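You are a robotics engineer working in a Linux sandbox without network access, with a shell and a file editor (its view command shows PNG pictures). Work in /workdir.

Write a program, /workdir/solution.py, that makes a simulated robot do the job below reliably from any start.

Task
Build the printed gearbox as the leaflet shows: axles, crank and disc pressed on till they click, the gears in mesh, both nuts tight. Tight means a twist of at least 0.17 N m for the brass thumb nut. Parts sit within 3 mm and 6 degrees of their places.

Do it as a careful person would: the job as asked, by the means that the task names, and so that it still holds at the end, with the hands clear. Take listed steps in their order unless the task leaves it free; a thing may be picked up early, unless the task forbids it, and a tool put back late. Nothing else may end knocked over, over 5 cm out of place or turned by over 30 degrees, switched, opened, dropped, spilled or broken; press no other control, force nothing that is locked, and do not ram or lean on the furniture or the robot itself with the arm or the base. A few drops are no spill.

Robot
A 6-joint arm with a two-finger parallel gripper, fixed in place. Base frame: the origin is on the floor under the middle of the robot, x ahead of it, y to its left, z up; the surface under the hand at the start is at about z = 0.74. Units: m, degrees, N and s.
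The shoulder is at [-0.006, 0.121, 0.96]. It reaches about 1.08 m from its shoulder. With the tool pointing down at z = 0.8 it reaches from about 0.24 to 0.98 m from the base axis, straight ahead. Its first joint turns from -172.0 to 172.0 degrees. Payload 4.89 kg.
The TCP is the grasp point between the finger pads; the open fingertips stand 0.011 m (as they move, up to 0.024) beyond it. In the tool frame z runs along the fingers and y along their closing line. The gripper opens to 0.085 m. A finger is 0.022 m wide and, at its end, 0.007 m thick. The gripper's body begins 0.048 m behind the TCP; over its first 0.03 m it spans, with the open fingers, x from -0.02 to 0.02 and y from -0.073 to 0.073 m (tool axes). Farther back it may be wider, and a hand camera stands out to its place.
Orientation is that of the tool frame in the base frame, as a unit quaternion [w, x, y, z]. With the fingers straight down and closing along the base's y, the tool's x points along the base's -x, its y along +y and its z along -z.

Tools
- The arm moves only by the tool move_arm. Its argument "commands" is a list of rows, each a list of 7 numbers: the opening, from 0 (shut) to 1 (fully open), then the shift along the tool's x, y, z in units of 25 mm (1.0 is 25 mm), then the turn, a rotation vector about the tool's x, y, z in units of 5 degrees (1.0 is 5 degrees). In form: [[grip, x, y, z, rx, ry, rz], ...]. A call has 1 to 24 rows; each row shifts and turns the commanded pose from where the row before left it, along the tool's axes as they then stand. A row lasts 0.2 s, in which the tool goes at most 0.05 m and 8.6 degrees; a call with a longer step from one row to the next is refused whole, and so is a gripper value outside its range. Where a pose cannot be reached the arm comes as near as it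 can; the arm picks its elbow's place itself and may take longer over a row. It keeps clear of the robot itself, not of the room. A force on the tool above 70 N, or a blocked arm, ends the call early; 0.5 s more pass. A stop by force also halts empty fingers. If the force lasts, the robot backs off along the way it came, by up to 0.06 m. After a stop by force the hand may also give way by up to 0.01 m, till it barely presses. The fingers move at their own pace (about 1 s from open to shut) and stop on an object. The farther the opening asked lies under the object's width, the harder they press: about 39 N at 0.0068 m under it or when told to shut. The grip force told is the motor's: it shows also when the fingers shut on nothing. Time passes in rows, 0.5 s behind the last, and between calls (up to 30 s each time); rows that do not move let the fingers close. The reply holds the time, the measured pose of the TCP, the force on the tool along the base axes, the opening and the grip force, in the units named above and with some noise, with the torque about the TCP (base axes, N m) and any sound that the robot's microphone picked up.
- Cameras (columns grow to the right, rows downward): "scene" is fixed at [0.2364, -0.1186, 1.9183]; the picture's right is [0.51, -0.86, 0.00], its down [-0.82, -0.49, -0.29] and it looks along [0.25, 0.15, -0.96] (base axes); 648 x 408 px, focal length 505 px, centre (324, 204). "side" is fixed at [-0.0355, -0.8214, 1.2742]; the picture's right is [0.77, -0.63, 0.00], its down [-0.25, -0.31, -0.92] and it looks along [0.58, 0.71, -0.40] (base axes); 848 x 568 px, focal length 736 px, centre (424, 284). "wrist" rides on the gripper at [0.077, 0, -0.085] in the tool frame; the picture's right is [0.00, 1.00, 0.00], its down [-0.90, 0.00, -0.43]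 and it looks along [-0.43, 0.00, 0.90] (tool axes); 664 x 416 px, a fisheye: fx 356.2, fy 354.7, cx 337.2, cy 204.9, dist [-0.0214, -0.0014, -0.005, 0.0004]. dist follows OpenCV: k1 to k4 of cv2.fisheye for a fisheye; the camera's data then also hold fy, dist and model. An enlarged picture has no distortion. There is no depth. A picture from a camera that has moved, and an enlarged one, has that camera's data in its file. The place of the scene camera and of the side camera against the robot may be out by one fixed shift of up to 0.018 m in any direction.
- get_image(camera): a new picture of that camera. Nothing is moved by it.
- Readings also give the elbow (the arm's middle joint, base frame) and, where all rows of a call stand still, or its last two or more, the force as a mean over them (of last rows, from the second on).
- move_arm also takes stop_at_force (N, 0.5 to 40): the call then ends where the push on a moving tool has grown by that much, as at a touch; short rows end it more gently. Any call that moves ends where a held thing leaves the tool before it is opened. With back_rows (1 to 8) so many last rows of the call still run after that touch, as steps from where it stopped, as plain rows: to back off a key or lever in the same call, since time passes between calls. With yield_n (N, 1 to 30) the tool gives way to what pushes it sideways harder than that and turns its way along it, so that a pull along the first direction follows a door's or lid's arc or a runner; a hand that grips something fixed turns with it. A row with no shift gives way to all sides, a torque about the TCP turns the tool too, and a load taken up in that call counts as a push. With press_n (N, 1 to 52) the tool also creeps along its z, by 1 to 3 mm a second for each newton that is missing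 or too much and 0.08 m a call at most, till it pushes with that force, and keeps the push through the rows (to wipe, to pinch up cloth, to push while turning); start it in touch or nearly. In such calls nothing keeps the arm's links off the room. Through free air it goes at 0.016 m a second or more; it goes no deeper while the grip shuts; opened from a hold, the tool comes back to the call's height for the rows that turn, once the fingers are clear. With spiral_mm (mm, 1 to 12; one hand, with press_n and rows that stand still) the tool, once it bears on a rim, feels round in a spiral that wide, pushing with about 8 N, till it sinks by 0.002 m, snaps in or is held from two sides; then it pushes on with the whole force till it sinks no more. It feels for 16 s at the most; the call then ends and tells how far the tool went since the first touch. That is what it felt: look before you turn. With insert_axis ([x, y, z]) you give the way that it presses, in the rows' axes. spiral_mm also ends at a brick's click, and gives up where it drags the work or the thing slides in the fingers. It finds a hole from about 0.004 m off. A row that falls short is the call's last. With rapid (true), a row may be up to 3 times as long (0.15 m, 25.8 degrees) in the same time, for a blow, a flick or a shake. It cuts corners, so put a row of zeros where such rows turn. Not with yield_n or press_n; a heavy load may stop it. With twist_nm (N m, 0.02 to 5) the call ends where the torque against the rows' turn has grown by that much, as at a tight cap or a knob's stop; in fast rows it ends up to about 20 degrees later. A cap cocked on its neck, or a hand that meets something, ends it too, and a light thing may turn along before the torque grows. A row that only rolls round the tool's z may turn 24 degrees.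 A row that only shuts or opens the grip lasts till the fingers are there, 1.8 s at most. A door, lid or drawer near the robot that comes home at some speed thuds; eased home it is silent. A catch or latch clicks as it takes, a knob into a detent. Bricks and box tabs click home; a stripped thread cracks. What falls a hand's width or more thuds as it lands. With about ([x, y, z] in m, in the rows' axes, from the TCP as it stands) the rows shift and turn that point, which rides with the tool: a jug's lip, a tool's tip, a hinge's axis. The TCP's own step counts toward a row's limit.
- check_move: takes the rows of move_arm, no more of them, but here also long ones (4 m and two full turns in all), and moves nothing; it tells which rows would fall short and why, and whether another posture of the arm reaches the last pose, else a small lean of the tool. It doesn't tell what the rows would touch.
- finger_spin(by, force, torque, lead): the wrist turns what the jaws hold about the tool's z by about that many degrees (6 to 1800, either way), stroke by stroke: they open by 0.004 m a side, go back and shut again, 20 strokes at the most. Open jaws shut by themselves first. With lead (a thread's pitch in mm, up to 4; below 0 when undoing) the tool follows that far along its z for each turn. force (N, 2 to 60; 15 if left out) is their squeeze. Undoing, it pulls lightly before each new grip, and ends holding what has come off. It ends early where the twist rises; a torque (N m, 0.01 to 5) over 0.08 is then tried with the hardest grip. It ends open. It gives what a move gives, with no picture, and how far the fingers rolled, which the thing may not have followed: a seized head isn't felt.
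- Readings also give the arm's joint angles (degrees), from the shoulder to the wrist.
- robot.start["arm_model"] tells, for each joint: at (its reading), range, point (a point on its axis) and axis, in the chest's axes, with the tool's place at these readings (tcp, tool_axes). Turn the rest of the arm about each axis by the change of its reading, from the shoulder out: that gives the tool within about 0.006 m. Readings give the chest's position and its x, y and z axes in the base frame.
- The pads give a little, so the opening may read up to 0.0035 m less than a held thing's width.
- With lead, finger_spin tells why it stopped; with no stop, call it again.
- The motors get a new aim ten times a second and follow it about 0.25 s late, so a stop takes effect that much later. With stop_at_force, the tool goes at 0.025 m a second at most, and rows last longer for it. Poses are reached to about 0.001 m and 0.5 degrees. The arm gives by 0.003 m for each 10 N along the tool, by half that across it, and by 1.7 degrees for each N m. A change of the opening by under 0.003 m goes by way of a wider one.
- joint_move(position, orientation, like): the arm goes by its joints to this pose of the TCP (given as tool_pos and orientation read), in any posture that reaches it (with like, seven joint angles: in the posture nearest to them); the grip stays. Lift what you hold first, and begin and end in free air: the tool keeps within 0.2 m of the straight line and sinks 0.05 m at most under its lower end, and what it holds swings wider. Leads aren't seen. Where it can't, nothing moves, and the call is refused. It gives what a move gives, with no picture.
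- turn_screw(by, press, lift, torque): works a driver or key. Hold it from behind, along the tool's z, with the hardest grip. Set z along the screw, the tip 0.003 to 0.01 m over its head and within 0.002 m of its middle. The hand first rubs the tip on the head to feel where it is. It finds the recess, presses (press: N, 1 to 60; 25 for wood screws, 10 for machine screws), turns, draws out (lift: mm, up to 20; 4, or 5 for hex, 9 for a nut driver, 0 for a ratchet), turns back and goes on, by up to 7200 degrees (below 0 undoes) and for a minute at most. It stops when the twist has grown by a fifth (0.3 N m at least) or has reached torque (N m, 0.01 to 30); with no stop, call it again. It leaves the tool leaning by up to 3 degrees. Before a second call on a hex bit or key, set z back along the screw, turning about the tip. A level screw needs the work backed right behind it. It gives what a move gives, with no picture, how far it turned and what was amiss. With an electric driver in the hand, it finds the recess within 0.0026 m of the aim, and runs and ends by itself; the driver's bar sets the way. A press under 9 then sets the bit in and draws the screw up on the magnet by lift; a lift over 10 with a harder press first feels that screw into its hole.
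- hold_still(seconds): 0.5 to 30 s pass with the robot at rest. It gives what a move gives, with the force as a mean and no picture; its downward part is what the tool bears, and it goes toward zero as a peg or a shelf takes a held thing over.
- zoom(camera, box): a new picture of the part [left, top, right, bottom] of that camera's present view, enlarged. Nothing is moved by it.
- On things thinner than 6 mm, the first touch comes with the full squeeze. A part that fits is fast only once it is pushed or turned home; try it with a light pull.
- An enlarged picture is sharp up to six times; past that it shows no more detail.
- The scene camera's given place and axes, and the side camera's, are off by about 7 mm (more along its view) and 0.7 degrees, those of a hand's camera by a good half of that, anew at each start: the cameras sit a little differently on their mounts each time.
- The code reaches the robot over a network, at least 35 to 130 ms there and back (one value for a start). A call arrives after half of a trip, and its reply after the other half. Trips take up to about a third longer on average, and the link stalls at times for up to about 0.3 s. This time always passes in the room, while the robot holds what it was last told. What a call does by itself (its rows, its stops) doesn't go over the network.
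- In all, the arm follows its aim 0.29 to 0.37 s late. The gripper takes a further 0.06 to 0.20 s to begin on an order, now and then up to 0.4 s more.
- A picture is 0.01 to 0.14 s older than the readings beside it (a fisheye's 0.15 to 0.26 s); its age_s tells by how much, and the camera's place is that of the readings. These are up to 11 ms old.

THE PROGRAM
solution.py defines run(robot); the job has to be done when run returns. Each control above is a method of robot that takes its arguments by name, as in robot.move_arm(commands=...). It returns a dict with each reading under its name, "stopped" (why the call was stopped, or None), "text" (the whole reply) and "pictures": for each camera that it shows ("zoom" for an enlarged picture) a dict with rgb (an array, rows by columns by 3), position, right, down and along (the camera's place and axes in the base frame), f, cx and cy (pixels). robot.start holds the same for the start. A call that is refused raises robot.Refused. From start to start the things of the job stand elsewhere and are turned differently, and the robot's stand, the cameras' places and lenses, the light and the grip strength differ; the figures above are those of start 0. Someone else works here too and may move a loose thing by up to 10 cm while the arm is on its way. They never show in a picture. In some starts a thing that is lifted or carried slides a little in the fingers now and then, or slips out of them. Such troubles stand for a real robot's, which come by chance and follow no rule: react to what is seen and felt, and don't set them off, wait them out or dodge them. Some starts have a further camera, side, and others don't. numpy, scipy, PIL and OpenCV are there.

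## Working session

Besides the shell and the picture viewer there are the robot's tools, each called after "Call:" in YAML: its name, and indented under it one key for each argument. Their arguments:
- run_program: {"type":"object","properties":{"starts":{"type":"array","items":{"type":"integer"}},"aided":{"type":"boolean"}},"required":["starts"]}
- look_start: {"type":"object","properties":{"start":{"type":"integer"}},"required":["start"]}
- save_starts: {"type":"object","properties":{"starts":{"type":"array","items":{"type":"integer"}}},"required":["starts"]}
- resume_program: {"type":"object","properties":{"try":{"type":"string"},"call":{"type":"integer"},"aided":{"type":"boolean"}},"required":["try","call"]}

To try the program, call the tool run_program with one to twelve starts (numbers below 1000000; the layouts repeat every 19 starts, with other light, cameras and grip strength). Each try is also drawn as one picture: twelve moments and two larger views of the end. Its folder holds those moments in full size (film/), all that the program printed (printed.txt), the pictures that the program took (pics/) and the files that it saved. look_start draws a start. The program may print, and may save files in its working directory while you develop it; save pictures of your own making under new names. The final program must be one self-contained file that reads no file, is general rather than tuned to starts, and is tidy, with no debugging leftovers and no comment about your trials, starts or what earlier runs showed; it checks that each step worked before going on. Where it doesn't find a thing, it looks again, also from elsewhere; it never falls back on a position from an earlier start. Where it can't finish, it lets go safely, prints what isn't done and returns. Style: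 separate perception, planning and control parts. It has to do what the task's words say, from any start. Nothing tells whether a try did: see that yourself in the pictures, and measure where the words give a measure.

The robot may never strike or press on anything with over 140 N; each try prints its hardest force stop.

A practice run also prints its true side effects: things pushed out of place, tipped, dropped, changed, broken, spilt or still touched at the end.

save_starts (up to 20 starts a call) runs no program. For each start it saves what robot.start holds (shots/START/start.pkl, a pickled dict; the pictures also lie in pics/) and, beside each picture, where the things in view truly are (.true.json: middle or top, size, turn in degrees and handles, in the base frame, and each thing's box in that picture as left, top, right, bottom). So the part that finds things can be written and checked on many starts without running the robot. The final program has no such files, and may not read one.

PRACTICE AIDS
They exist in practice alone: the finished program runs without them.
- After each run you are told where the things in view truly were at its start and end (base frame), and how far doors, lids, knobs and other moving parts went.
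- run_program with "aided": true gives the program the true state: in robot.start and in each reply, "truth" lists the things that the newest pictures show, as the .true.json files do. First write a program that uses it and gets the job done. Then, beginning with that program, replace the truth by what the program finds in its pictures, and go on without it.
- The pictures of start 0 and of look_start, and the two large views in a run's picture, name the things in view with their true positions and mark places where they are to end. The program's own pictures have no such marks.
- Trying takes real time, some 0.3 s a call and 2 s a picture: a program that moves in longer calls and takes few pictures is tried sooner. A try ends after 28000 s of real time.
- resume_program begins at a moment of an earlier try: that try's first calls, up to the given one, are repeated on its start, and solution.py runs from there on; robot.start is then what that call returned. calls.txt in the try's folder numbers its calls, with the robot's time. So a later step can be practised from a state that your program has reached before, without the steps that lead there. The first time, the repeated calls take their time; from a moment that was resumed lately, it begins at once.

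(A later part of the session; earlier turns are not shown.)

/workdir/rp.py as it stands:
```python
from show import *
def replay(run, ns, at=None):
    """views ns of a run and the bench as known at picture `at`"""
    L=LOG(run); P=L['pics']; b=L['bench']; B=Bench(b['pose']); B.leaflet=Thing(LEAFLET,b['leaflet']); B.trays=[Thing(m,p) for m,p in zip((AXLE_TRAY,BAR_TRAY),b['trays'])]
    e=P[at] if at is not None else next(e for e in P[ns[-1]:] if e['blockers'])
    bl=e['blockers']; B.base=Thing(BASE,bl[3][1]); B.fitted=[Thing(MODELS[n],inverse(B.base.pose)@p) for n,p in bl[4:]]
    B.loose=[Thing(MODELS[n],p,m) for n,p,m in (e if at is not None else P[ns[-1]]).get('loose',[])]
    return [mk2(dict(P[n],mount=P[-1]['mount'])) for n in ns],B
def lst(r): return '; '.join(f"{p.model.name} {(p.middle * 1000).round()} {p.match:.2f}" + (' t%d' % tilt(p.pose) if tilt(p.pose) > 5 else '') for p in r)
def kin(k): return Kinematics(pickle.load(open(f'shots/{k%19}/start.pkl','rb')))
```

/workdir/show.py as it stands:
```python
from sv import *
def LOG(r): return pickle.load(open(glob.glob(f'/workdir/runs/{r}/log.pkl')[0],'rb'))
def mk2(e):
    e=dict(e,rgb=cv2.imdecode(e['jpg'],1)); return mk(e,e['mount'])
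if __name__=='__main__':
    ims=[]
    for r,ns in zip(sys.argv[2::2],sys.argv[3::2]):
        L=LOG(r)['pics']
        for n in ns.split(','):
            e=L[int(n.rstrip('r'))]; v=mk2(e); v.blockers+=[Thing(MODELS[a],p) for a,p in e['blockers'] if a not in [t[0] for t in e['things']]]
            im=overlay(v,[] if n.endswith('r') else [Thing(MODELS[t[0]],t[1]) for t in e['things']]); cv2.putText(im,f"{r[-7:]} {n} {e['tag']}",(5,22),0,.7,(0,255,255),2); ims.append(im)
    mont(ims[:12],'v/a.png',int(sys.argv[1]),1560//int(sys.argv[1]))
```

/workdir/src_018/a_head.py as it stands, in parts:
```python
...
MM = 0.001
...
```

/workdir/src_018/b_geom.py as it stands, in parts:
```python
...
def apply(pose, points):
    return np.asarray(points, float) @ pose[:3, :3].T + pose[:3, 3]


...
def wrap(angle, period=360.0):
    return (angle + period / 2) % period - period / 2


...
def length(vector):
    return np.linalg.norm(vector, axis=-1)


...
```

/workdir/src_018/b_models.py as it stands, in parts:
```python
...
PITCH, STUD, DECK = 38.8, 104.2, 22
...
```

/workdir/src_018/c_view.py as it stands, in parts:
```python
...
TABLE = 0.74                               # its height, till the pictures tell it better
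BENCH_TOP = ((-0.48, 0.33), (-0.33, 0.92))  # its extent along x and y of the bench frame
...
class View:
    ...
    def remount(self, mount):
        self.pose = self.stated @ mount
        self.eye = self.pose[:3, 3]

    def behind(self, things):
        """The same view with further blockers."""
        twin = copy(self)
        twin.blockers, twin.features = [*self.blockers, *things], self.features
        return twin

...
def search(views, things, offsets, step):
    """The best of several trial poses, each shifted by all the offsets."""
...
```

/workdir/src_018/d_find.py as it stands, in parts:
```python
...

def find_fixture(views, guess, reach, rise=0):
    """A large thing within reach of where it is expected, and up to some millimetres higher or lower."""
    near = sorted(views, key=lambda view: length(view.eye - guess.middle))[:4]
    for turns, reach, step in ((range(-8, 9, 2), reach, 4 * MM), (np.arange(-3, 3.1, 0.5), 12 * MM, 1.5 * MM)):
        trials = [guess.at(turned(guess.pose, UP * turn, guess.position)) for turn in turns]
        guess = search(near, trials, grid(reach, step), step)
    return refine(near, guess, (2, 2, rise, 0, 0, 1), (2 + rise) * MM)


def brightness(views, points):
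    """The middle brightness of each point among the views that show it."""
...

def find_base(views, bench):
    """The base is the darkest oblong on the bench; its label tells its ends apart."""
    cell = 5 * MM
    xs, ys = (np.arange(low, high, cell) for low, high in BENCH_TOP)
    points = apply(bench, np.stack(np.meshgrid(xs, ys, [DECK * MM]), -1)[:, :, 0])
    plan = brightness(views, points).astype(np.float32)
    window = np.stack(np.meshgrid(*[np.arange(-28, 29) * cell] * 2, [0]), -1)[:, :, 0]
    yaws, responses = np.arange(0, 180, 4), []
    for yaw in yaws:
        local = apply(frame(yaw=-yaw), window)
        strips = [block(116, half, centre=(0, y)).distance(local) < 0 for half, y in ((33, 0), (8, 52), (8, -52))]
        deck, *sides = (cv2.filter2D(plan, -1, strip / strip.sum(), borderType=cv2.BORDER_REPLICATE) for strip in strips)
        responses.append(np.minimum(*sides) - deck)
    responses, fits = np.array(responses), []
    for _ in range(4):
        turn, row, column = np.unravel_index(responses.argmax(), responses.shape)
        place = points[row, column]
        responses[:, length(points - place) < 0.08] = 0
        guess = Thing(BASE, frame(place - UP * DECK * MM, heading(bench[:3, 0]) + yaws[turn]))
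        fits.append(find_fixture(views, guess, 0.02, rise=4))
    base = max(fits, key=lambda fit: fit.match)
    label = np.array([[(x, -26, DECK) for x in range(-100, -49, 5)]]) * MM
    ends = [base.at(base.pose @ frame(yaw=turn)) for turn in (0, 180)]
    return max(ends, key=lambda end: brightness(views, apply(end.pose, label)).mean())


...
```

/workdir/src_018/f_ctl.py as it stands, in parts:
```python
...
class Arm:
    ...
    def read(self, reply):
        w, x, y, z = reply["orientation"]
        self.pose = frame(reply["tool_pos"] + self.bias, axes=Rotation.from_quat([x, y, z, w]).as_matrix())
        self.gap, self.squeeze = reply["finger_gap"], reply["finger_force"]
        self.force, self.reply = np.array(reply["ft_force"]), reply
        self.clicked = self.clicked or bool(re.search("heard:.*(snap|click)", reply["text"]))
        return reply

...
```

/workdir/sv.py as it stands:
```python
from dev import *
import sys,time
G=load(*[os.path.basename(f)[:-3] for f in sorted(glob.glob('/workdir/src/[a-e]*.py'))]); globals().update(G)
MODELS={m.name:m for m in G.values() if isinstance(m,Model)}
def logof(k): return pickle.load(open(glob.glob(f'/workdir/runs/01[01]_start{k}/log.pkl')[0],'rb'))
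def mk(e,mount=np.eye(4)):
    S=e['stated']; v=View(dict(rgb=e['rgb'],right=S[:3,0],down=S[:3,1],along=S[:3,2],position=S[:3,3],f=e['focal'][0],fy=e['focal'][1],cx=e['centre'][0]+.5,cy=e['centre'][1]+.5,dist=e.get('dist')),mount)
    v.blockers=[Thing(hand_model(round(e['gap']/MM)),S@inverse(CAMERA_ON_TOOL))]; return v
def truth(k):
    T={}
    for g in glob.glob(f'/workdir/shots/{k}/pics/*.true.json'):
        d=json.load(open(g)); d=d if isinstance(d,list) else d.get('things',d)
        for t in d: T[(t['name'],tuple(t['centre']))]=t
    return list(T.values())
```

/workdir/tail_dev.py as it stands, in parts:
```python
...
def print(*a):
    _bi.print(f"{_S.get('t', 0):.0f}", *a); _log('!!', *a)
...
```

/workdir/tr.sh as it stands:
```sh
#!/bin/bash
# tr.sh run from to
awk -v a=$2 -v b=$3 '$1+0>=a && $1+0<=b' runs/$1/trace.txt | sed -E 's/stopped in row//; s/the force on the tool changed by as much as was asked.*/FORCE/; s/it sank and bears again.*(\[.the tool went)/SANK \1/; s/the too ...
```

```bash
cd /workdir; python show.py 3 018_start44 28,29,30 018_start50 32,33,34; ./tr.sh 018_start42 735 1015 170 | grep -v "send<travel\|send<set_f\|send<rise" | cut -c1-210 | tail -62
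```

```text
 735.8 pic 122 sight<line_up
 735.8 in hand bridge bar moved [-0. -0. -0.1] tilt 0.0 m 0.93 (was 0.91)
 735.8 base True base [577. 90.5 738.6] yaw 11.8 tilt 0.0 m 0.86
 737.4 send<sink [575.6 90.2 859.8] held@[ 0. -0.2 74.4] F [-0.2, 0.2, 0.3] Mz -0.02 gap 0.0301 22.7 
 738.7 send<sink [575.5 91.6 856.8] held@[ 0.2 1.2 71.4] F [0.8, 0.2, -1.4] Mz -0.04 gap 0.0301 22.6 
 740.1 send<sink [576.1 90.9 860.3] held@[ 0.7 0.4 74.9] F [-0.7, 0.4, 0.5] Mz 0.0 gap 0.0301 22.7 
 741.5 send<sink [575.4 90.3 857.1] held@[-0.1 -0.1 71.7] F [-0.4, 0.2, 0.7] Mz 0.02 gap 0.0301 23.3 
 744.3 send<lower [575.2 90.4 835.7] held@[-0.2 0.1 50.3] F [0.4, -0.6, 1.2] Mz -0.04 gap 0.0301 22.8 11: FORCE
 754.7 send<lower [575.1 92.2 830.1] held@[-1. 1.6 44.7] F [-0.7, -0.4, 1.8] Mz 0.0 gap 0.0305 22.6 [': [-0.0003, 0.0018, -0.0051]'] 2: it sank and bears again, or is hel
 756.1 send<lower [574.9 92.4 830.1] held@[-1.1 1.8 44.7] F [-0.3, -0.3, 0.8] Mz 0.02 gap 0.0305 22.8 3: FORCE
 757.2 send<fasten [574.9 92.4 830.1] held@[-1.1 1.8 44.7] F [0.1, 0.4, 0.7] Mz 0.0 gap 0.0305 23.1 
 762.5 pic 123 on_pin<inspect
 762.5 base True base [575.5 92.2 738.6] yaw 10.4 tilt 0.0 m 0.83
 762.5 on pin bridge bar [-0.2 0.2 -0.4] yaw -0.3 m 0.92
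 762.5 ===== 16 the thumb nut at x = -104 mm
 766.2 pic 124 close_up<examine
 766.2 fit thumb nut [891.7 334.5 738.6] yaw 0.0 tilt 0.0 m 0.80
 766.2 pic 125 revisit<choose
 766.2 grip 0s pitch 0 yaw 90 held [ 0. 0. 25.7] w 0.025 o 0.039 direct True cost 0.3
 772.2 pic 126 grasp<fetch
 772.2 refit thumb nut [891.8 334.7 738.6] yaw 0.0 tilt 0.0 m 0.80 moved [0.1 0.2 0. ]
 774.1 send<grasp [892.2 335.5 765.4] F [0.6, 0.3, 0.4] Mz 0.01 gap 0.0385 0.1 
 775.7 pic 127 grasp<fetch
 775.7 in hand thumb nut moved [-0. -0.6 -0. ] tilt 0.0 m 0.75 (was 0.80)
 777.5 send<fetch [891.2 334.3 795.6] held@[354.3 180.2 9.2] F [0.2, 0.2, -0.3] Mz 0.01 gap 0.0248 22.4 
 782.4 pic 128 sight<line_up
 782.4 in hand thumb nut moved [ 0. 0.1 -0.1] tilt 0.0 m 0.55 (was 0.75)
 782.4 base True base [575.8 92.4 738.6] yaw 10.4 tilt 0.0 m 0.80
 784.0 send<sink [474.5 72.9 861.1] held@[-104.1 -0.9 74.9] F [-0.4, -1.0, -0.4] Mz 0.0 gap 0.0248 22.7 
 785.4 send<sink [475.3 73.8 857.7] held@[-103.1 -0.2 71.5] F [-0.7, 0.7, -0.6] Mz -0.04 gap 0.0248 22.5 
 786.7 send<sink [474.3 73. 860.9] held@[-104.3 -0.8 74.7] F [0.0, 0.9, -0.8] Mz 0.03 gap 0.0248 22.9 
 788.1 send<sink [474.9 74.4 858.1] held@[-103.4 0.5 71.9] F [0.5, 0.1, -0.1] Mz -0.02 gap 0.0248 22.7 
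 789.5 send<sink [474.1 73.5 861.5] held@[-104.4 -0.3 75.3] F [0.2, 0.2, 0.2] Mz -0.03 gap 0.0248 22.7 
 790.8 send<sink [474.7 74.6 858.6] held@[-103.6 0.7 72.4] F [0.3, -0.7, 0.2] Mz 0.0 gap 0.0248 22.7 
 792.4 send<lower [474.6 74.2 853.4] held@[-103.8 0.3 67.2] F [-0.1, 0.0, -0.5] Mz -0.01 gap 0.0248 22.7 4: FORCE
 798.0 send<lower [474.3 74.1 845.8] held@[-103.9 0.5 59.6] F [0.2, 0.7, -1.4] Mz -0.05 gap 0.0248 23.1 [': [0.0, -0.0002, -0.0004]'] 2: it sank and bears again, or is he
 799.1 send<lower [474.3 74.1 845.7] held@[-103.9 0.6 59.5] F [-0.3, 0.1, 0.3] Mz 0.0 gap 0.0248 22.7 3: FORCE
 800.3 send<fasten [474.3 74.1 845.7] held@[-103.9 0.6 59.5] F [-0.1, -0.3, -0.4] Mz -0.02 gap 0.0248 23.2 
 865.7 spin<tighten [473. 74.1 843.8] F [0.1, 0.1, -0.2] Mz 0.01 gap 0.0375 0.1 ['fingers rolled: 1070.0', 'strokes: 7'] 
 868.8 send<tighten [472.9 74.1 843.8] F [1.2, 0.4, 0.1] Mz 0.02 gap 0.0243 23.3 
 930.9 spin<tighten [472.3 73.8 842.4] F [-0.2, 0.4, 0.7] Mz -0.02 gap 0.0371 0.0 ['fingers rolled: 880.0', 'strokes: 6'] 
 933.8 send<tighten [472.2 74. 842.4] F [-0.2, 0.5, -0.1] Mz -0.04 gap 0.024 23.4 
 1004.5 spin<tighten [472.8 74.2 842.3] F [-0.9, 0.7, -0.5] Mz -0.01 gap 0.0375 0.0 ['fingers rolled: 325.0', 'strokes: 8'] the twist at the wrist rose to the torque aske
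 1007.0 send<tighten [472.8 74.2 842.2] F [0.4, 0.3, 0.0] Mz 0.01 gap 0.0244 22.2 2: the torque grew by the amount asked; the commanded pose is now the measured one
 1012.1 pic 129 on_pin<inspect
 1012.1 base True base [574.7 92.5 738.6] yaw 10.1 tilt 0.0 m 0.81
 1012.1 on pin thumb nut [0. 0. 1.1] yaw 0.0 m 0.62
 1012.1 ===== 17 the thumb nut at x = 104 mm
```

View /workdir/v/a.png

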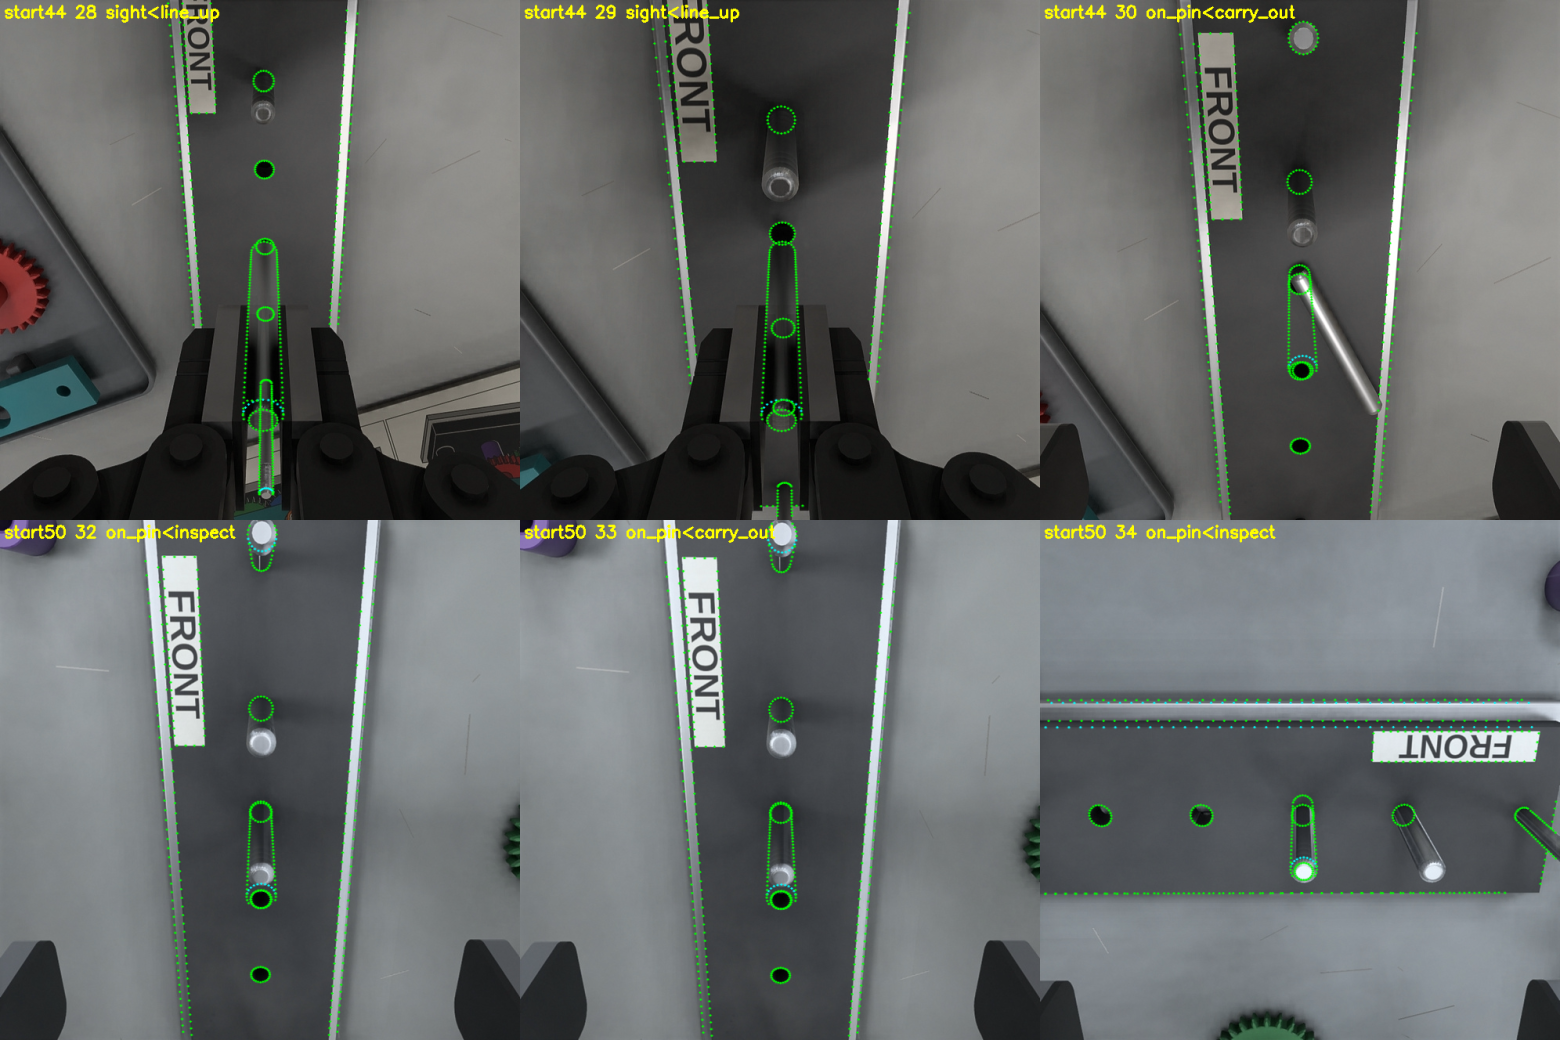

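```bash
cd /workdir; cat > t63.py <<'E'
import glob,re,os
n=0
for d in sorted(glob.glob('runs/01[4-9]_*')+glob.glob('runs/02*_*')):
    if not os.path.exists(d+'/trace.txt'): continue
    L=open(d+'/trace.txt',errors='ignore').read().split('\n'); step=None; seq=[]; pre=''
    for l in L:
        m=re.search(r'===== (\d+)',l)
        if m: step=int(m.group(1))
        if step is None or step>3: continue
        m=re.search(r'held@\[(.*?)\] F \[(.*?)\].*?gap (\S+) (\S+)(.*)',l)
        if m and ('send<lower' in l or 'send<sink' in l):
            x,y,z=map(float,m.group(1).split()); x-=(step-1.5)*38.8; fz=float(m.group(2).split(',')[2])
            s=f"({x:.1f},{y:.1f},{z:.1f} F{fz:.0f}{' SNAP' if 'snap' in l else ''}{' sank' if 'sank' in l else ''}{' sp' if '[0.' in m.group(5) or '[-0.' in m.group(5) else ''})"
            if 'sink' in l and not seq: pre=s
            elif 'lower' in l: seq.append(s); g=m.group(4)
        elif seq and 'send<lower' not in l:
            n+=1
            if len(seq)>1 or 'SNAP' not in seq[0]: print(d[5:],step,'grip',g,pre,'->',' '.join(seq))
            seq=[]
print(n)
E
python t63.py
```

```text
016_start16 2 grip 32.2 (0.1,-0.5,8.2 F0) -> (0.1,-0.3,-0.3 F1) (0.1,-0.4,-13.8 F1 SNAP sank sp) (0.2,-0.2,-13.7 F2)
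016_start17 0 grip 31.6 (-0.3,-0.4,7.2 F8) -> (-0.3,-0.3,6.1 F-0) (-1.5,0.8,-14.3 F0 SNAP sank sp) (-1.7,0.7,-14.3 F0)
016_start3 1 grip 41.7 (0.0,0.2,14.9 F12) -> (0.5,0.9,14.0 F-1) (0.7,-0.1,-0.1 F-0 SNAP sank sp) (0.8,0.0,-0.2 F-1)
017_start22 1 grip 22.7 (-0.4,-0.1,3.8 F-0) -> (-1.3,0.0,-0.3 F1) (1.5,0.6,-14.8 F-1 SNAP sank sp) (1.5,0.7,-14.8 F7)
018_start44 1 grip 20.4 (-0.4,0.6,3.9 F0) -> (-0.9,-0.5,0.0 F1) (-2.8,-1.4,-2.5 F8 sp) (-2.5,-1.6,-14.7 F15)
018_start44 1 grip 20.3 (0.1,-0.5,4.3 F-0) -> (-0.2,-0.9,0.3 F-1) (-0.9,0.5,-4.6 F8 sp) (-0.1,-0.4,-16.9 F12)
93
```

```bash
cd /workdir; ./tr.sh 018_start48 510 575 190 | grep -v "send<travel\|send<set_f\|send<rise"; echo; ./tr.sh 018_start49 75 215 260 | grep -v "send<set_f\|send<rise" | cut -c1-330 | head -70
```

```text
 512.9 pic 86 on_pin<inspect
 512.9 base True base [652.1 47.7 739.1] yaw -90.2 tilt 0.0 m 0.83
 512.9 on pin blue gear [0.1 0.2 0.5] yaw 91.3 m 0.62
 512.9 ===== 9 the green gear at x = 19 mm
 519.4 pic 87 close_up<examine
 519.4 fit green gear [ 626.1 -307.9 745.1] yaw -201.2 tilt 0.0 m 0.75
 519.4 pic 88 revisit<choose
 519.4 grip 0s pitch 0 yaw -36 held [ 0. 0. 33.5] w 0.027 o 0.041 direct True cost 0.0
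 523.5 pic 89 grasp<fetch
 523.5 refit green gear [ 625.5 -305.5 745.1] yaw -201.6 tilt 0.0 m 0.01 moved [-0.5 2.4 0. ]
 523.5 !! the green gear at x = 19 mm: it is no longer where it was
 528.7 pic 90 close_up<examine
 528.7 fit green gear [ 610.2 -307.9 745.1] yaw 4.5 tilt 0.0 m 0.00
 528.7 !! the green gear at x = 19 mm: it is no longer where it was
 533.0 pic 91 scan<scan_around
 536.1 pic 92 scan<scan_around
 541.1 pic 93 scan<scan_around
 541.1 resting 2s green gear [ 717. -334. 754.] 0.61
 546.4 pic 94 close_up<examine
 546.4 fit green gear [ 717. -334.1 745.1] yaw -200.2 tilt 0.0 m 0.75
 548.2 pic 95 close_up<examine
 548.2 fit green gear [ 717. -334.1 745.1] yaw -200.2 tilt 0.0 m 0.76
 548.2 pic 96 revisit<choose
 548.2 grip 0s pitch 0 yaw -35 held [ 0. 0. 33.5] w 0.027 o 0.041 direct True cost 0.0
 552.3 pic 97 grasp<fetch
 552.3 refit green gear [ 717. -333.9 745.1] yaw -200.2 tilt 0.0 m 0.76 moved [-0. 0.2 0. ]
 554.1 send<grasp [ 717.2 -334.6 779.2] F [-0.5, 0.7, 0.8] Mz -0.03 gap 0.0411 0.1 
 555.8 pic 98 grasp<fetch
 555.8 in hand green gear moved [-0.2 0.3 0. ] tilt 0.0 m 0.71 (was 0.76)
 557.4 send<fetch [ 717. -334.5 809.6] held@[381.6 65.8 14.5] F [0.1, 0.4, 0.8] Mz -0.01 gap 0.0275 44.0 
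 561.6 pic 99 sight<line_up
 561.6 in hand green gear moved [ 0. -0.1 -0.1] tilt 0.0 m 0.63 (was 0.71)
 561.6 base True base [651.9 47.7 739.1] yaw -90.2 tilt 0.0 m 0.70
 563.9 send<sink [652. 26.9 858.7] held@[20.1 -0. 63.7] F [0.1, 0.0, -1.3] Mz 0.03 gap 0.0275 43.5 
 565.4 send<sink [652.1 27.7 854.3] held@[19.2 0. 59.3] F [0.1, -0.9, -0.8] Mz 0.0 gap 0.0275 43.1 
 569.8 send<lower [651.8 28.1 813.4] held@[18.9 -0.2 18.4] F [0.2, -0.8, -0.2] Mz 0.01 gap 0.0275 43.2 19: FORCE
 570.9 send<fasten [652. 28. 813.4] held@[18.9 -0.2 18.4] F [-2.8, 0.2, 0.2] Mz 0.0 gap 0.0275 43.9 

 77.2 send<travel [ 809.2 383.1 1006.1] F [-0.3, 0.8, -0.5] Mz -0.01 gap 0.0854 0.0 
 77.2 pic 20 scan<survey
 80.5 send<travel [ 749.1 1.2 1013.4] F [0.2, -0.6, -0.3] Mz -0.01 gap 0.0854 0.0 
 80.5 pic 21 scan<survey
 82.7 send<travel [ 609.6 1.7 1014. ] F [-0.5, 0.0, 0.6] Mz 0.02 gap 0.0854 0.1 
 82.7 pic 22 scan<survey
 85.2 send<travel [ 369.6 1.6 1012.7] F [0.6, -0.6, 0.3] Mz -0.02 gap 0.0854 0.1 
 85.2 pic 23 scan<survey
 89.0 send<travel [ 374.3 -410. 1013.3] F [0.2, -0.5, 0.4] Mz -0.02 gap 0.0854 0.2 
 89.0 pic 24 scan<survey
 91.6 send<travel [ 614.2 -406.6 1012. ] F [-0.1, 0.3, -0.9] Mz 0.02 gap 0.0854 0.1 
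 91.6 pic 25 scan<survey
 94.0 send<travel [ 815.9 -435.4 1004.6] F [-0.4, 0.0, 0.3] Mz 0.0 gap 0.0854 0.0 
 94.0 pic 26 scan<survey
 101.6 send<travel [399.6 -22.9 911.1] F [-0.1, -0.1, 0.3] Mz 0.02 gap 0.0854 0.1 
 101.6 pic 27 calibrate<explore
 104.1 send<travel [545.1 -32. 920.3] F [0.1, 0.4, -0.8] Mz -0.01 gap 0.0854 0.1 
 104.1 pic 28 calibrate<explore
 106.3 send<travel [501. -29.5 873.4] F [0.2, 0.6, -0.9] Mz 0.03 gap 0.0854 0.1 
 106.3 pic 29 calibrate<explore
 108.4 send<travel [473.7 93.1 997.3] F [-0.7, -0.4, -0.8] Mz -0.01 gap 0.0854 0.0 
 108.4 pic 30 calibrate<explore
 111.0 send<travel [ 456.2 -147.5 998.1] F [-0.9, -0.3, -0.6] Mz 0.02 gap 0.0854 0.1 
 111.0 pic 31 calibrate<explore
 114.8 send<travel [428.3 34.6 922.7] F [-0.1, -0.8, -0.4] Mz 0.02 gap 0.0854 0.1 
 114.8 pic 32 calibrate<explore
 118.1 send<travel [462.2 -12.7 892.7] F [-0.4, 0.6, 0.5] Mz 0.01 gap 0.0854 0.0 
 118.1 pic 33 calibrate<explore
 123.7 send<travel [432.6 -66.9 915.1] F [-0.2, 0.8, -0.2] Mz -0.04 gap 0.0854 0.2 
 126.5 send<travel [420.4 -83.7 923.6] F [0.2, 0.8, 0.2] Mz 0.02 gap 0.0854 0.0 
 126.5 pic 34 calibrate<explore
 129.5 send<travel [ 455.5 -49. 1026.1] F [0.2, 0.2, 0.3] Mz -0.01 gap 0.0854 0.0 
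 129.5 pic 35 calibrate<explore
 129.5 calibrated True [ 0.8 4.7 -6.2] base [479.8 -24.5 738.8] yaw -185.4 tilt 0.0 m 0.77
 129.5 resting 33s disc [ 482. -123. 751.] 0.95; axle [717. 264. 780.] 0.91; pillar [678. 250. 768.] 0.90; medium spacer [564. 404. 754.] 0.86; short spacer [740. 140. 743.] 0.86; thumb nut [844. 363. 745.] 0.86; pillar [607. 486. 768.] 0.85; thumb nut [827. 4
 129.5 ===== 0 the axle at x = -58 mm
 164.7 send<travel [365.4 -18. 845.9] F [-0.6, 0.1, 0.2] Mz -0.03 gap 0.0854 0.1 
 164.7 pic 36 close_up<examine
 164.7 fit axle [369.2 20.5 742.8] yaw -96.0 tilt 90.0 m 0.00
 164.7 !! the axle at x = -58 mm: it is no longer where it was
 169.3 send<travel [348.8 -16.3 971. ] F [-0.8, 0.3, -0.9] Mz 0.0 gap 0.0854 0.0 
 169.3 pic 37 scan<scan_around
 172.4 send<travel [352.8 -26.5 973.3] F [-0.5, -0.5, 0.0] Mz 0.0 gap 0.0854 0.1 
 172.4 pic 38 scan<scan_around
 177.4 send<travel [354.1 -9.2 973.4] F [-0.2, 0.5, -0.8] Mz 0.01 gap 0.0854 0.0 
 177.4 pic 39 scan<scan_around
 177.4 resting 10s axle [395. -43. 765.] 0.51 t90
 191.1 send<travel [402.3 -43.6 867.3] F [0.6, 0.4, 0.4] Mz 0.01 gap 0.0854 0.0 
 191.1 pic 40 close_up<examine
 191.1 fit axle [424.5 -55.3 764.8] yaw -187.3 tilt 90.0 m 0.39
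 194.4 send<travel [398.9 -34.8 867.2] F [0.4, -0.4, -0.3] Mz -0.02 gap 0.0854 0.0 
 194.4 pic 41 close_up<examine
 194.4 fit axle [425.2 -52.8 764.8] yaw -180.9 tilt 90.0 m 0.23
 199.6 send<travel [397.5 -51.4 868.1] F [-0.9, -1.1, 0.0] Mz 0.0 gap 0.0854 0.1 
 199.6 pic 42 close_up<examine
 199.6 fit axle [439.8 -57.9 764.8] yaw -195.0 tilt 90.0 m 0.02
 199.6 stray 14s axle [367. -30. 748.] 0.44 t43
```

```bash
cd /workdir; grep -a "calibrated\|resting\|stray\|!!" runs/018_start49/trace.txt | cut -c1-1100 | head -14; python show.py 4 018_start49 0r,1r,2r,3r,4r,5r,9r,10r,11r,12r,19r,20r
```

```text
   64.1 calibrated False [0. 0. 0.] None
  129.5 calibrated True [ 0.8  4.7 -6.2] base [479.8 -24.5 738.8] yaw -185.4 tilt 0.0 m 0.77
  129.5 resting 33s disc [ 482. -123.  751.] 0.95; axle [717. 264. 780.] 0.91; pillar [678. 250. 768.] 0.90; medium spacer [564. 404. 754.] 0.86; short spacer [740. 140. 743.] 0.86; thumb nut [844. 363. 745.] 0.86; pillar [607. 486. 768.] 0.85; thumb nut [827. 472. 745.] 0.83; medium spacer [752.  34. 748.] 0.83; long spacer [723.  98. 752.] 0.81; crank [607. 105. 759.] 0.81; axle [717. 444. 780.] 0.79; short spacer [455. 254. 743.] 0.79; axle [717. 384. 780.] 0.78; bridge bar [ 729. -236.  761.] 0.74; axle [356. -18. 743.] 0.71 t90; pinion [ 831. -280.  772.] 0.64; axle [716. 324. 780.] 0.61; green gear [ 579. -311.  754.] 0.61; output gear [ 904. -225.  758.] 0.55; blue gear [ 570. -172.  754.] 0.51; pinion [ 364. -552.  751.] 0.45 t96
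  164.7 !! the axle at x = -58 mm: it is no longer where it was
  177.4 resting 10s axle [395. -43. 765.] 0.51 t90
  199.6 stray 14s axle [367. -30. 748.] 0.44 t43
  232.5 resting 6s 
  232.5 stray 16s 
  283.5 resting 1s axle [717. 324. 780.] 0.88
 1093.5 !! the thumb nut at x = 104 mm: it slipped out of the fingers
 1129.1 resting 0s thumb nut [833. 454. 745.] 0.83
 1456.4 !! The gearbox is built.
```

View /workdir/v/a.png

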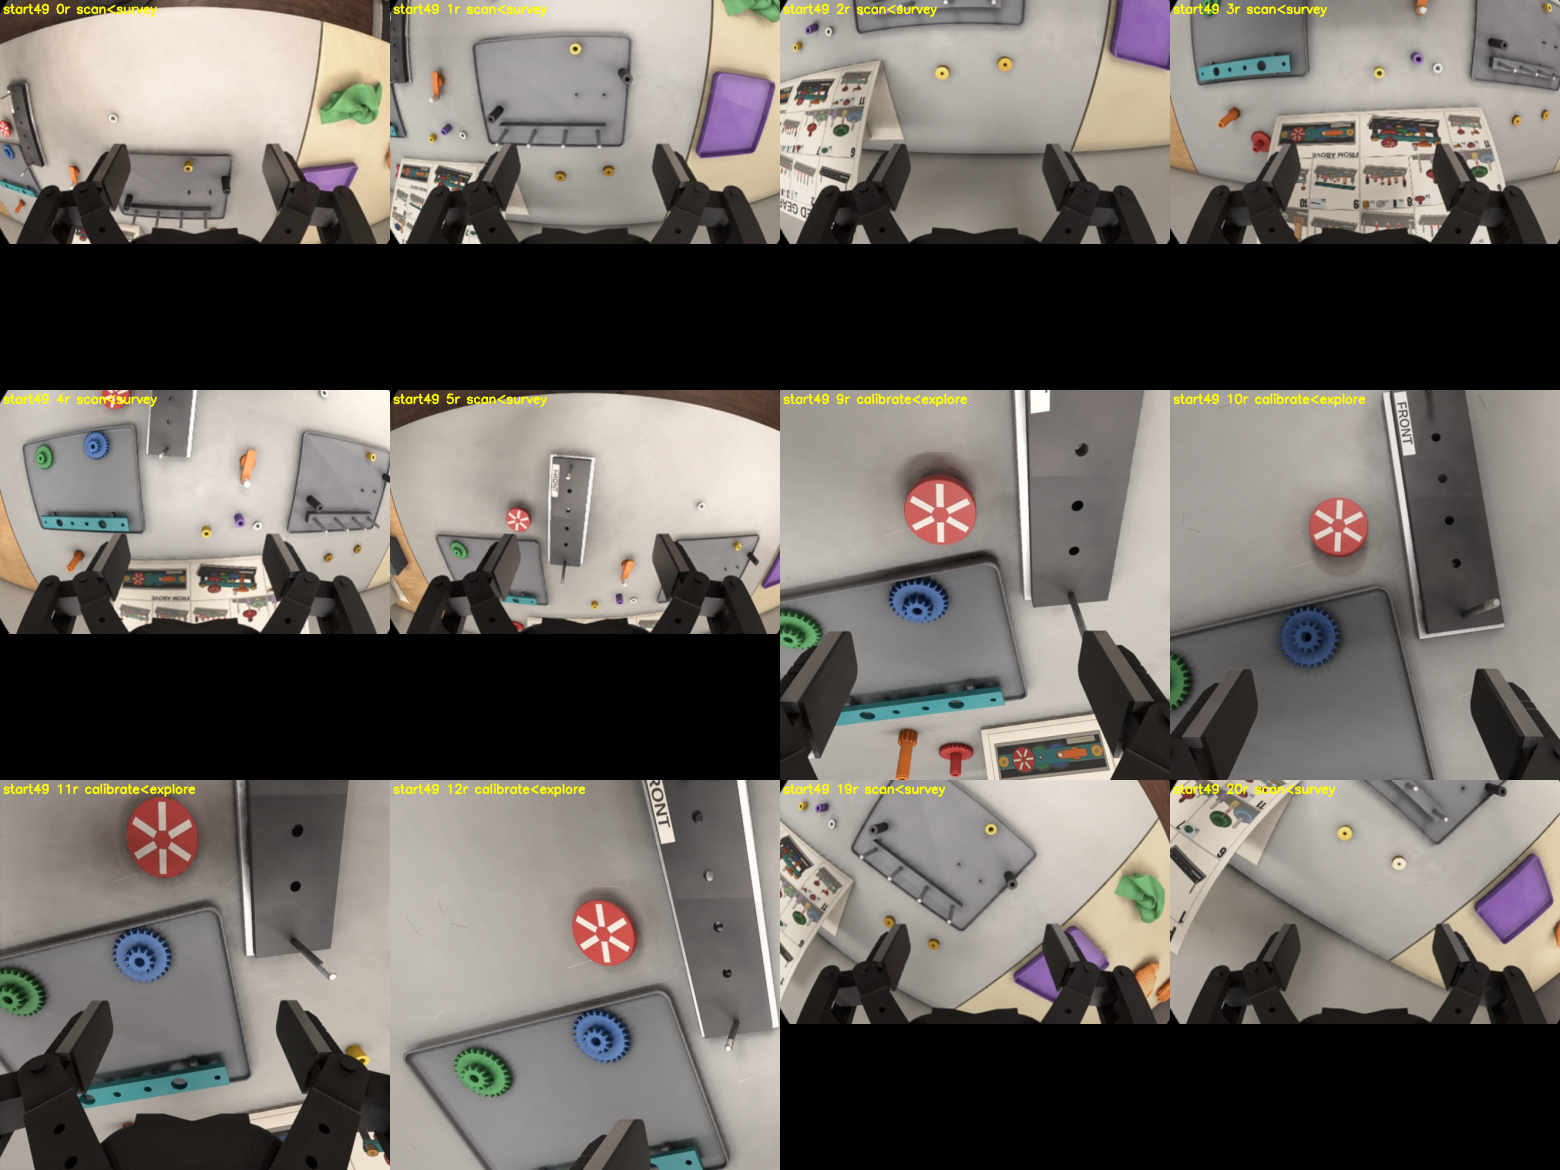

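```bash
cd /workdir; cat > t64.py <<'E'
from rp import *
import time
for r in sys.argv[1:]:
    views,B=replay(r,list(range(9)),at=-1)
    true=B.base
    for v in views: v.remount(np.eye(4))
    pose=B.pose.copy(); pose[2,3]=TABLE
    log=[]
    old=G['find_fixture']
    def ff(views,guess,reach,rise=0):
        f=old(views,guess,reach,rise); log.append((guess,f)); return f
    G['find_fixture']=ff
    t=time.time(); b=G['find_base']([v.behind([B.leaflet]) for v in views],pose); G['find_fixture']=old
    print(r,'err %.0f mm yaw %.0f'%(length((b.position-true.position)[:2])*1000,wrap(b.yaw-true.yaw)),'|',' '.join('[%.0f->%.0f y%.0f m%.2f]'%(length((g.position-true.position)[:2])*1000,length((f.position-true.position)[:2])*1000,wrap(g.yaw-true.yaw,180),f.match) for g,f in log),'%.0fs'%(time.time()-t),flush=True)
E
R=$(ls runs | grep "^01[4-8]_"); (python t64.py $(echo "$R" | awk 'NR%2') > v/o1.txt & python t64.py $(echo "$R" | awk 'NR%2==0') > v/o2.txt; wait); sort v/o1.txt v/o2.txt
```

```text
014_start1 err 8 mm yaw -0 |  1s
014_start2 err 4 mm yaw 0 |  1s
014_start3 err 6 mm yaw -0 |  1s
014_start4 err 4 mm yaw -0 |  1s
014_start6 err 4 mm yaw -0 |  1s
014_start7 err 3 mm yaw -0 |  1s
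014_start8 err 7 mm yaw -0 |  1s
014_start9 err 0 mm yaw 0 |  1s
015_start10 err 3 mm yaw 0 |  1s
015_start11 err 8 mm yaw -0 |  1s
015_start12 err 3 mm yaw 0 |  1s
015_start13 err 4 mm yaw 0 |  1s
015_start14 err 5 mm yaw 1 |  1s
015_start15 err 5 mm yaw -0 |  1s
015_start16 err 4 mm yaw -0 |  1s
015_start5 err 1 mm yaw -0 |  1s
016_start0 err 8 mm yaw 0 |  1s
016_start1 err 7 mm yaw 0 |  1s
016_start16 err 4 mm yaw -1 |  2s
016_start17 err 3 mm yaw -0 |  1s
016_start18 err 1 mm yaw 3 |  1s
016_start2 err 5 mm yaw 0 |  1s
016_start3 err 5 mm yaw -0 |  1s
016_start7 err 3 mm yaw -0 |  2s
017_start20 err 6 mm yaw -1 |  1s
017_start21 err 5 mm yaw 0 |  1s
017_start22 err 5 mm yaw 0 |  1s
017_start26 err 3 mm yaw 0 |  1s
017_start27 err 4 mm yaw -0 |  1s
017_start28 err 4 mm yaw 0 |  1s
017_start36 err 1 mm yaw 0 |  1s
017_start37 err 5 mm yaw -0 |  1s
018_start38 err 1 mm yaw 0 |  2s
018_start39 err 2 mm yaw 0 |  1s
018_start42 err 7 mm yaw 2 |  2s
018_start43 err 3 mm yaw -0 |  1s
018_start44 err 5 mm yaw -0 |  2s
018_start48 err 8 mm yaw 1 |  1s
018_start49 err 110 mm yaw -90 |  1s
018_start50 err 11 mm yaw -1 |  1s
```

```bash
cd /workdir; sed -i "s/G\['find_fixture'\]/find_base.__globals__['find_fixture']/g" t64.py; R=$(ls runs | grep "^01[4-8]_"); (python t64.py $(echo "$R" | awk 'NR%2') > v/o1.txt & python t64.py $(echo "$R" | awk 'NR%2==0') > v/o2.txt; wait); sort v/o1.txt v/o2.txt | cut -c5-150
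```

```text
start1 err 8 mm yaw -0 | [5->8 y-1 m0.77] [663->662 y-77 m0.15] [78->85 y3 m0.28] [84->71 y-13 m0.42] 1s
start2 err 4 mm yaw 0 | [6->4 y-6 m0.68] [85->79 y10 m0.27] [77->76 y-2 m0.39] [619->647 y86 m0.16] 1s
start3 err 6 mm yaw -0 | [18->6 y1 m0.72] [74->45 y-3 m0.52] [90->78 y5 m0.24] [318->302 y-43 m0.23] 1s
start4 err 4 mm yaw -0 | [9->4 y-12 m0.82] [567->549 y-12 m0.21] [87->73 y-12 m0.27] [74->43 y-4 m0.42] 1s
start6 err 4 mm yaw -0 | [14->4 y2 m0.84] [68->73 y2 m0.38] [94->89 y-14 m0.37] [332->323 y-70 m0.27] 1s
start7 err 3 mm yaw -0 | [30->3 y-0 m0.72] [57->39 y-0 m0.43] [106->80 y4 m0.29] [308->304 y-8 m0.23] 2s
start8 err 7 mm yaw -0 | [10->7 y-1 m0.77] [76->75 y-5 m0.28] [89->83 y-1 m0.33] [611->634 y67 m0.17] 1s
start9 err 0 mm yaw 0 | [14->0 y-2 m0.83] [72->46 y-2 m0.38] [91->78 y-2 m0.35] [319->328 y34 m0.28] 1s
start10 err 3 mm yaw 0 | [15->3 y2 m0.82] [84->83 y-2 m0.37] [80->48 y6 m0.43] [623->642 y22 m0.15] 1s
start11 err 8 mm yaw -0 | [417->429 y86 m0.29] [145->174 y-82 m0.21] [14->8 y-6 m0.78] [704->725 y-78 m0.16] 1s
start12 err 3 mm yaw 0 | [20->3 y2 m0.79] [63->36 y2 m0.43] [98->80 y2 m0.30] [270->283 y-6 m0.26] 1s
start13 err 4 mm yaw 0 | [12->4 y-2 m0.75] [82->48 y-2 m0.41] [79->71 y2 m0.29] [292->279 y2 m0.30] 1s
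start14 err 5 mm yaw 1 | [7->5 y-2 m0.70] [81->59 y2 m0.26] [80->53 y6 m0.28] [162->131 y-6 m0.13] 1s
start15 err 5 mm yaw -0 | [16->5 y2 m0.76] [79->82 y6 m0.26] [593->616 y-90 m0.05] [83->81 y2 m0.31] 1s
start16 err 4 mm yaw -0 | [20->4 y-3 m0.67] [347->346 y-47 m0.24] [99->76 y-3 m0.36] [76->80 y-23 m0.17] 2s
start5 err 1 mm yaw -0 | [10->1 y-8 m0.77] [84->78 y-4 m0.31] [78->76 y-12 m0.29] [347->344 y76 m0.27] 1s
start0 err 8 mm yaw 0 | [10->8 y-1 m0.84] [75->73 y-1 m0.32] [90->98 y-9 m0.17] [413->406 y67 m0.24] 1s
start1 err 7 mm yaw 0 | [4->7 y-9 m0.75] [665->635 y-69 m0.16] [79->53 y3 m0.33] [83->72 y-9 m0.39] 1s
start16 err 4 mm yaw -1 | [19->4 y-4 m0.68] [349->356 y-48 m0.29] [96->74 y-4 m0.38] [75->91 y-24 m0.14] 1s
start17 err 3 mm yaw -0 | [18->3 y-4 m0.79] [72->79 y-4 m0.16] [90->76 y-8 m0.35] [152->164 y4 m0.24] 1s
start18 err 1 mm yaw 3 | [21->1 y5 m0.79] [690->666 y81 m0.22] [99->77 y1 m0.31] [67->78 y-7 m0.30] 1s
start2 err 5 mm yaw 0 | [6->5 y-7 m0.70] [85->79 y9 m0.26] [76->75 y-3 m0.39] [617->620 y-83 m0.18] 1s
start3 err 5 mm yaw -0 | [19->5 y2 m0.71] [74->43 y-2 m0.49] [90->79 y-2 m0.23] [310->300 y-46 m0.23] 1s
start7 err 3 mm yaw -0 | [30->3 y0 m0.72] [56->37 y0 m0.43] [106->80 y0 m0.29] [308->309 y-8 m0.24] 1s
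start20 err 6 mm yaw -1 | [4->6 y1 m0.75] [348->369 y-75 m0.27] [83->82 y1 m0.28] [415->408 y-71 m0.26] 1s
start21 err 5 mm yaw 0 | [16->5 y-3 m0.73] [91->82 y-7 m0.40] [73->43 y9 m0.35] [626->646 y89 m0.15] 1s
start22 err 5 mm yaw 0 | [13->5 y2 m0.78] [78->82 y-2 m0.31] [84->74 y6 m0.34] [309->323 y2 m0.33] 1s
start26 err 3 mm yaw 0 | [13->3 y4 m0.79] [85->75 y4 m0.33] [76->83 y-4 m0.29] [663->674 y12 m0.18] 1s
start27 err 4 mm yaw -0 | [4->4 y-2 m0.77] [77->43 y-2 m0.38] [632->632 y66 m0.17] [84->74 y6 m0.33] 1s
start28 err 4 mm yaw 0 | [16->4 y1 m0.75] [81->79 y-7 m0.33] [89->76 y1 m0.31] [329->326 y37 m0.27] 1s
start36 err 1 mm yaw 0 | [11->1 y-4 m0.86] [75->101 y0 m0.25] [86->74 y-4 m0.38] [156->161 y0 m0.22] 1s
start37 err 5 mm yaw -0 | [3->5 y-13 m0.72] [84->81 y-5 m0.34] [77->72 y-21 m0.17] [580->598 y79 m0.16] 1s
start38 err 1 mm yaw 0 | [4->1 y2 m0.76] [80->78 y-2 m0.32] [86->76 y10 m0.31] [419->443 y70 m0.25] 1s
start39 err 2 mm yaw 0 | [10->2 y-6 m0.78] [74->78 y6 m0.27] [90->77 y-10 m0.42] [621->641 y-74 m0.16] 1s
start42 err 7 mm yaw 2 | [9->7 y-6 m0.85] [73->40 y-2 m0.33] [88->85 y-2 m0.39] [319->345 y78 m0.20] 1s
start43 err 3 mm yaw -0 | [11->3 y-7 m0.77] [70->43 y-3 m0.31] [90->83 y-7 m0.34] [596->625 y81 m0.19] 1s
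start44 err 5 mm yaw -0 | [7->5 y2 m0.74] [78->82 y2 m0.40] [83->74 y-14 m0.38] [344->323 y-70 m0.24] 1s
start48 err 8 mm yaw 1 | [7->8 y2 m0.71] [83->83 y2 m0.33] [79->72 y6 m0.26] [658->687 y2 m0.14] 1s
start49 err 110 mm yaw -90 | [608->631 y18 m0.14] [714->732 y6 m0.06] [442->434 y58 m0.20] [134->110 y-86 m0.29] 1s
start50 err 11 mm yaw -1 | [26->11 y1 m0.76] [99->82 y1 m0.31] [67->36 y1 m0.44] [265->285 y-7 m0.31] 1s
```

```bash
cd /workdir; cat > t65.py <<'E'
from rp import *
ims=[]
for r in sys.argv[1:]:
    views,B=replay(r,list(range(9)),at=-1)
    for v in views: v.remount(np.eye(4))
    pose=B.pose.copy(); pose[2,3]=TABLE
    cell=5*MM; xs, ys = (np.arange(low, high, cell) for low, high in BENCH_TOP)
    points = apply(pose, np.stack(np.meshgrid(xs, ys, [DECK * MM]), -1)[:, :, 0])
    plan = brightness([v.behind([B.leaflet]) for v in views], points)
    ims.append(cv2.resize(np.clip((plan-3.6)*130,0,255).astype(np.uint8),None,fx=3,fy=3))
cv2.imwrite('v/a.png',np.hstack([i[:750,:486] for i in ims]))
E
python t65.py 018_start49 015_start11 018_start48
```

```text
(no output)
```

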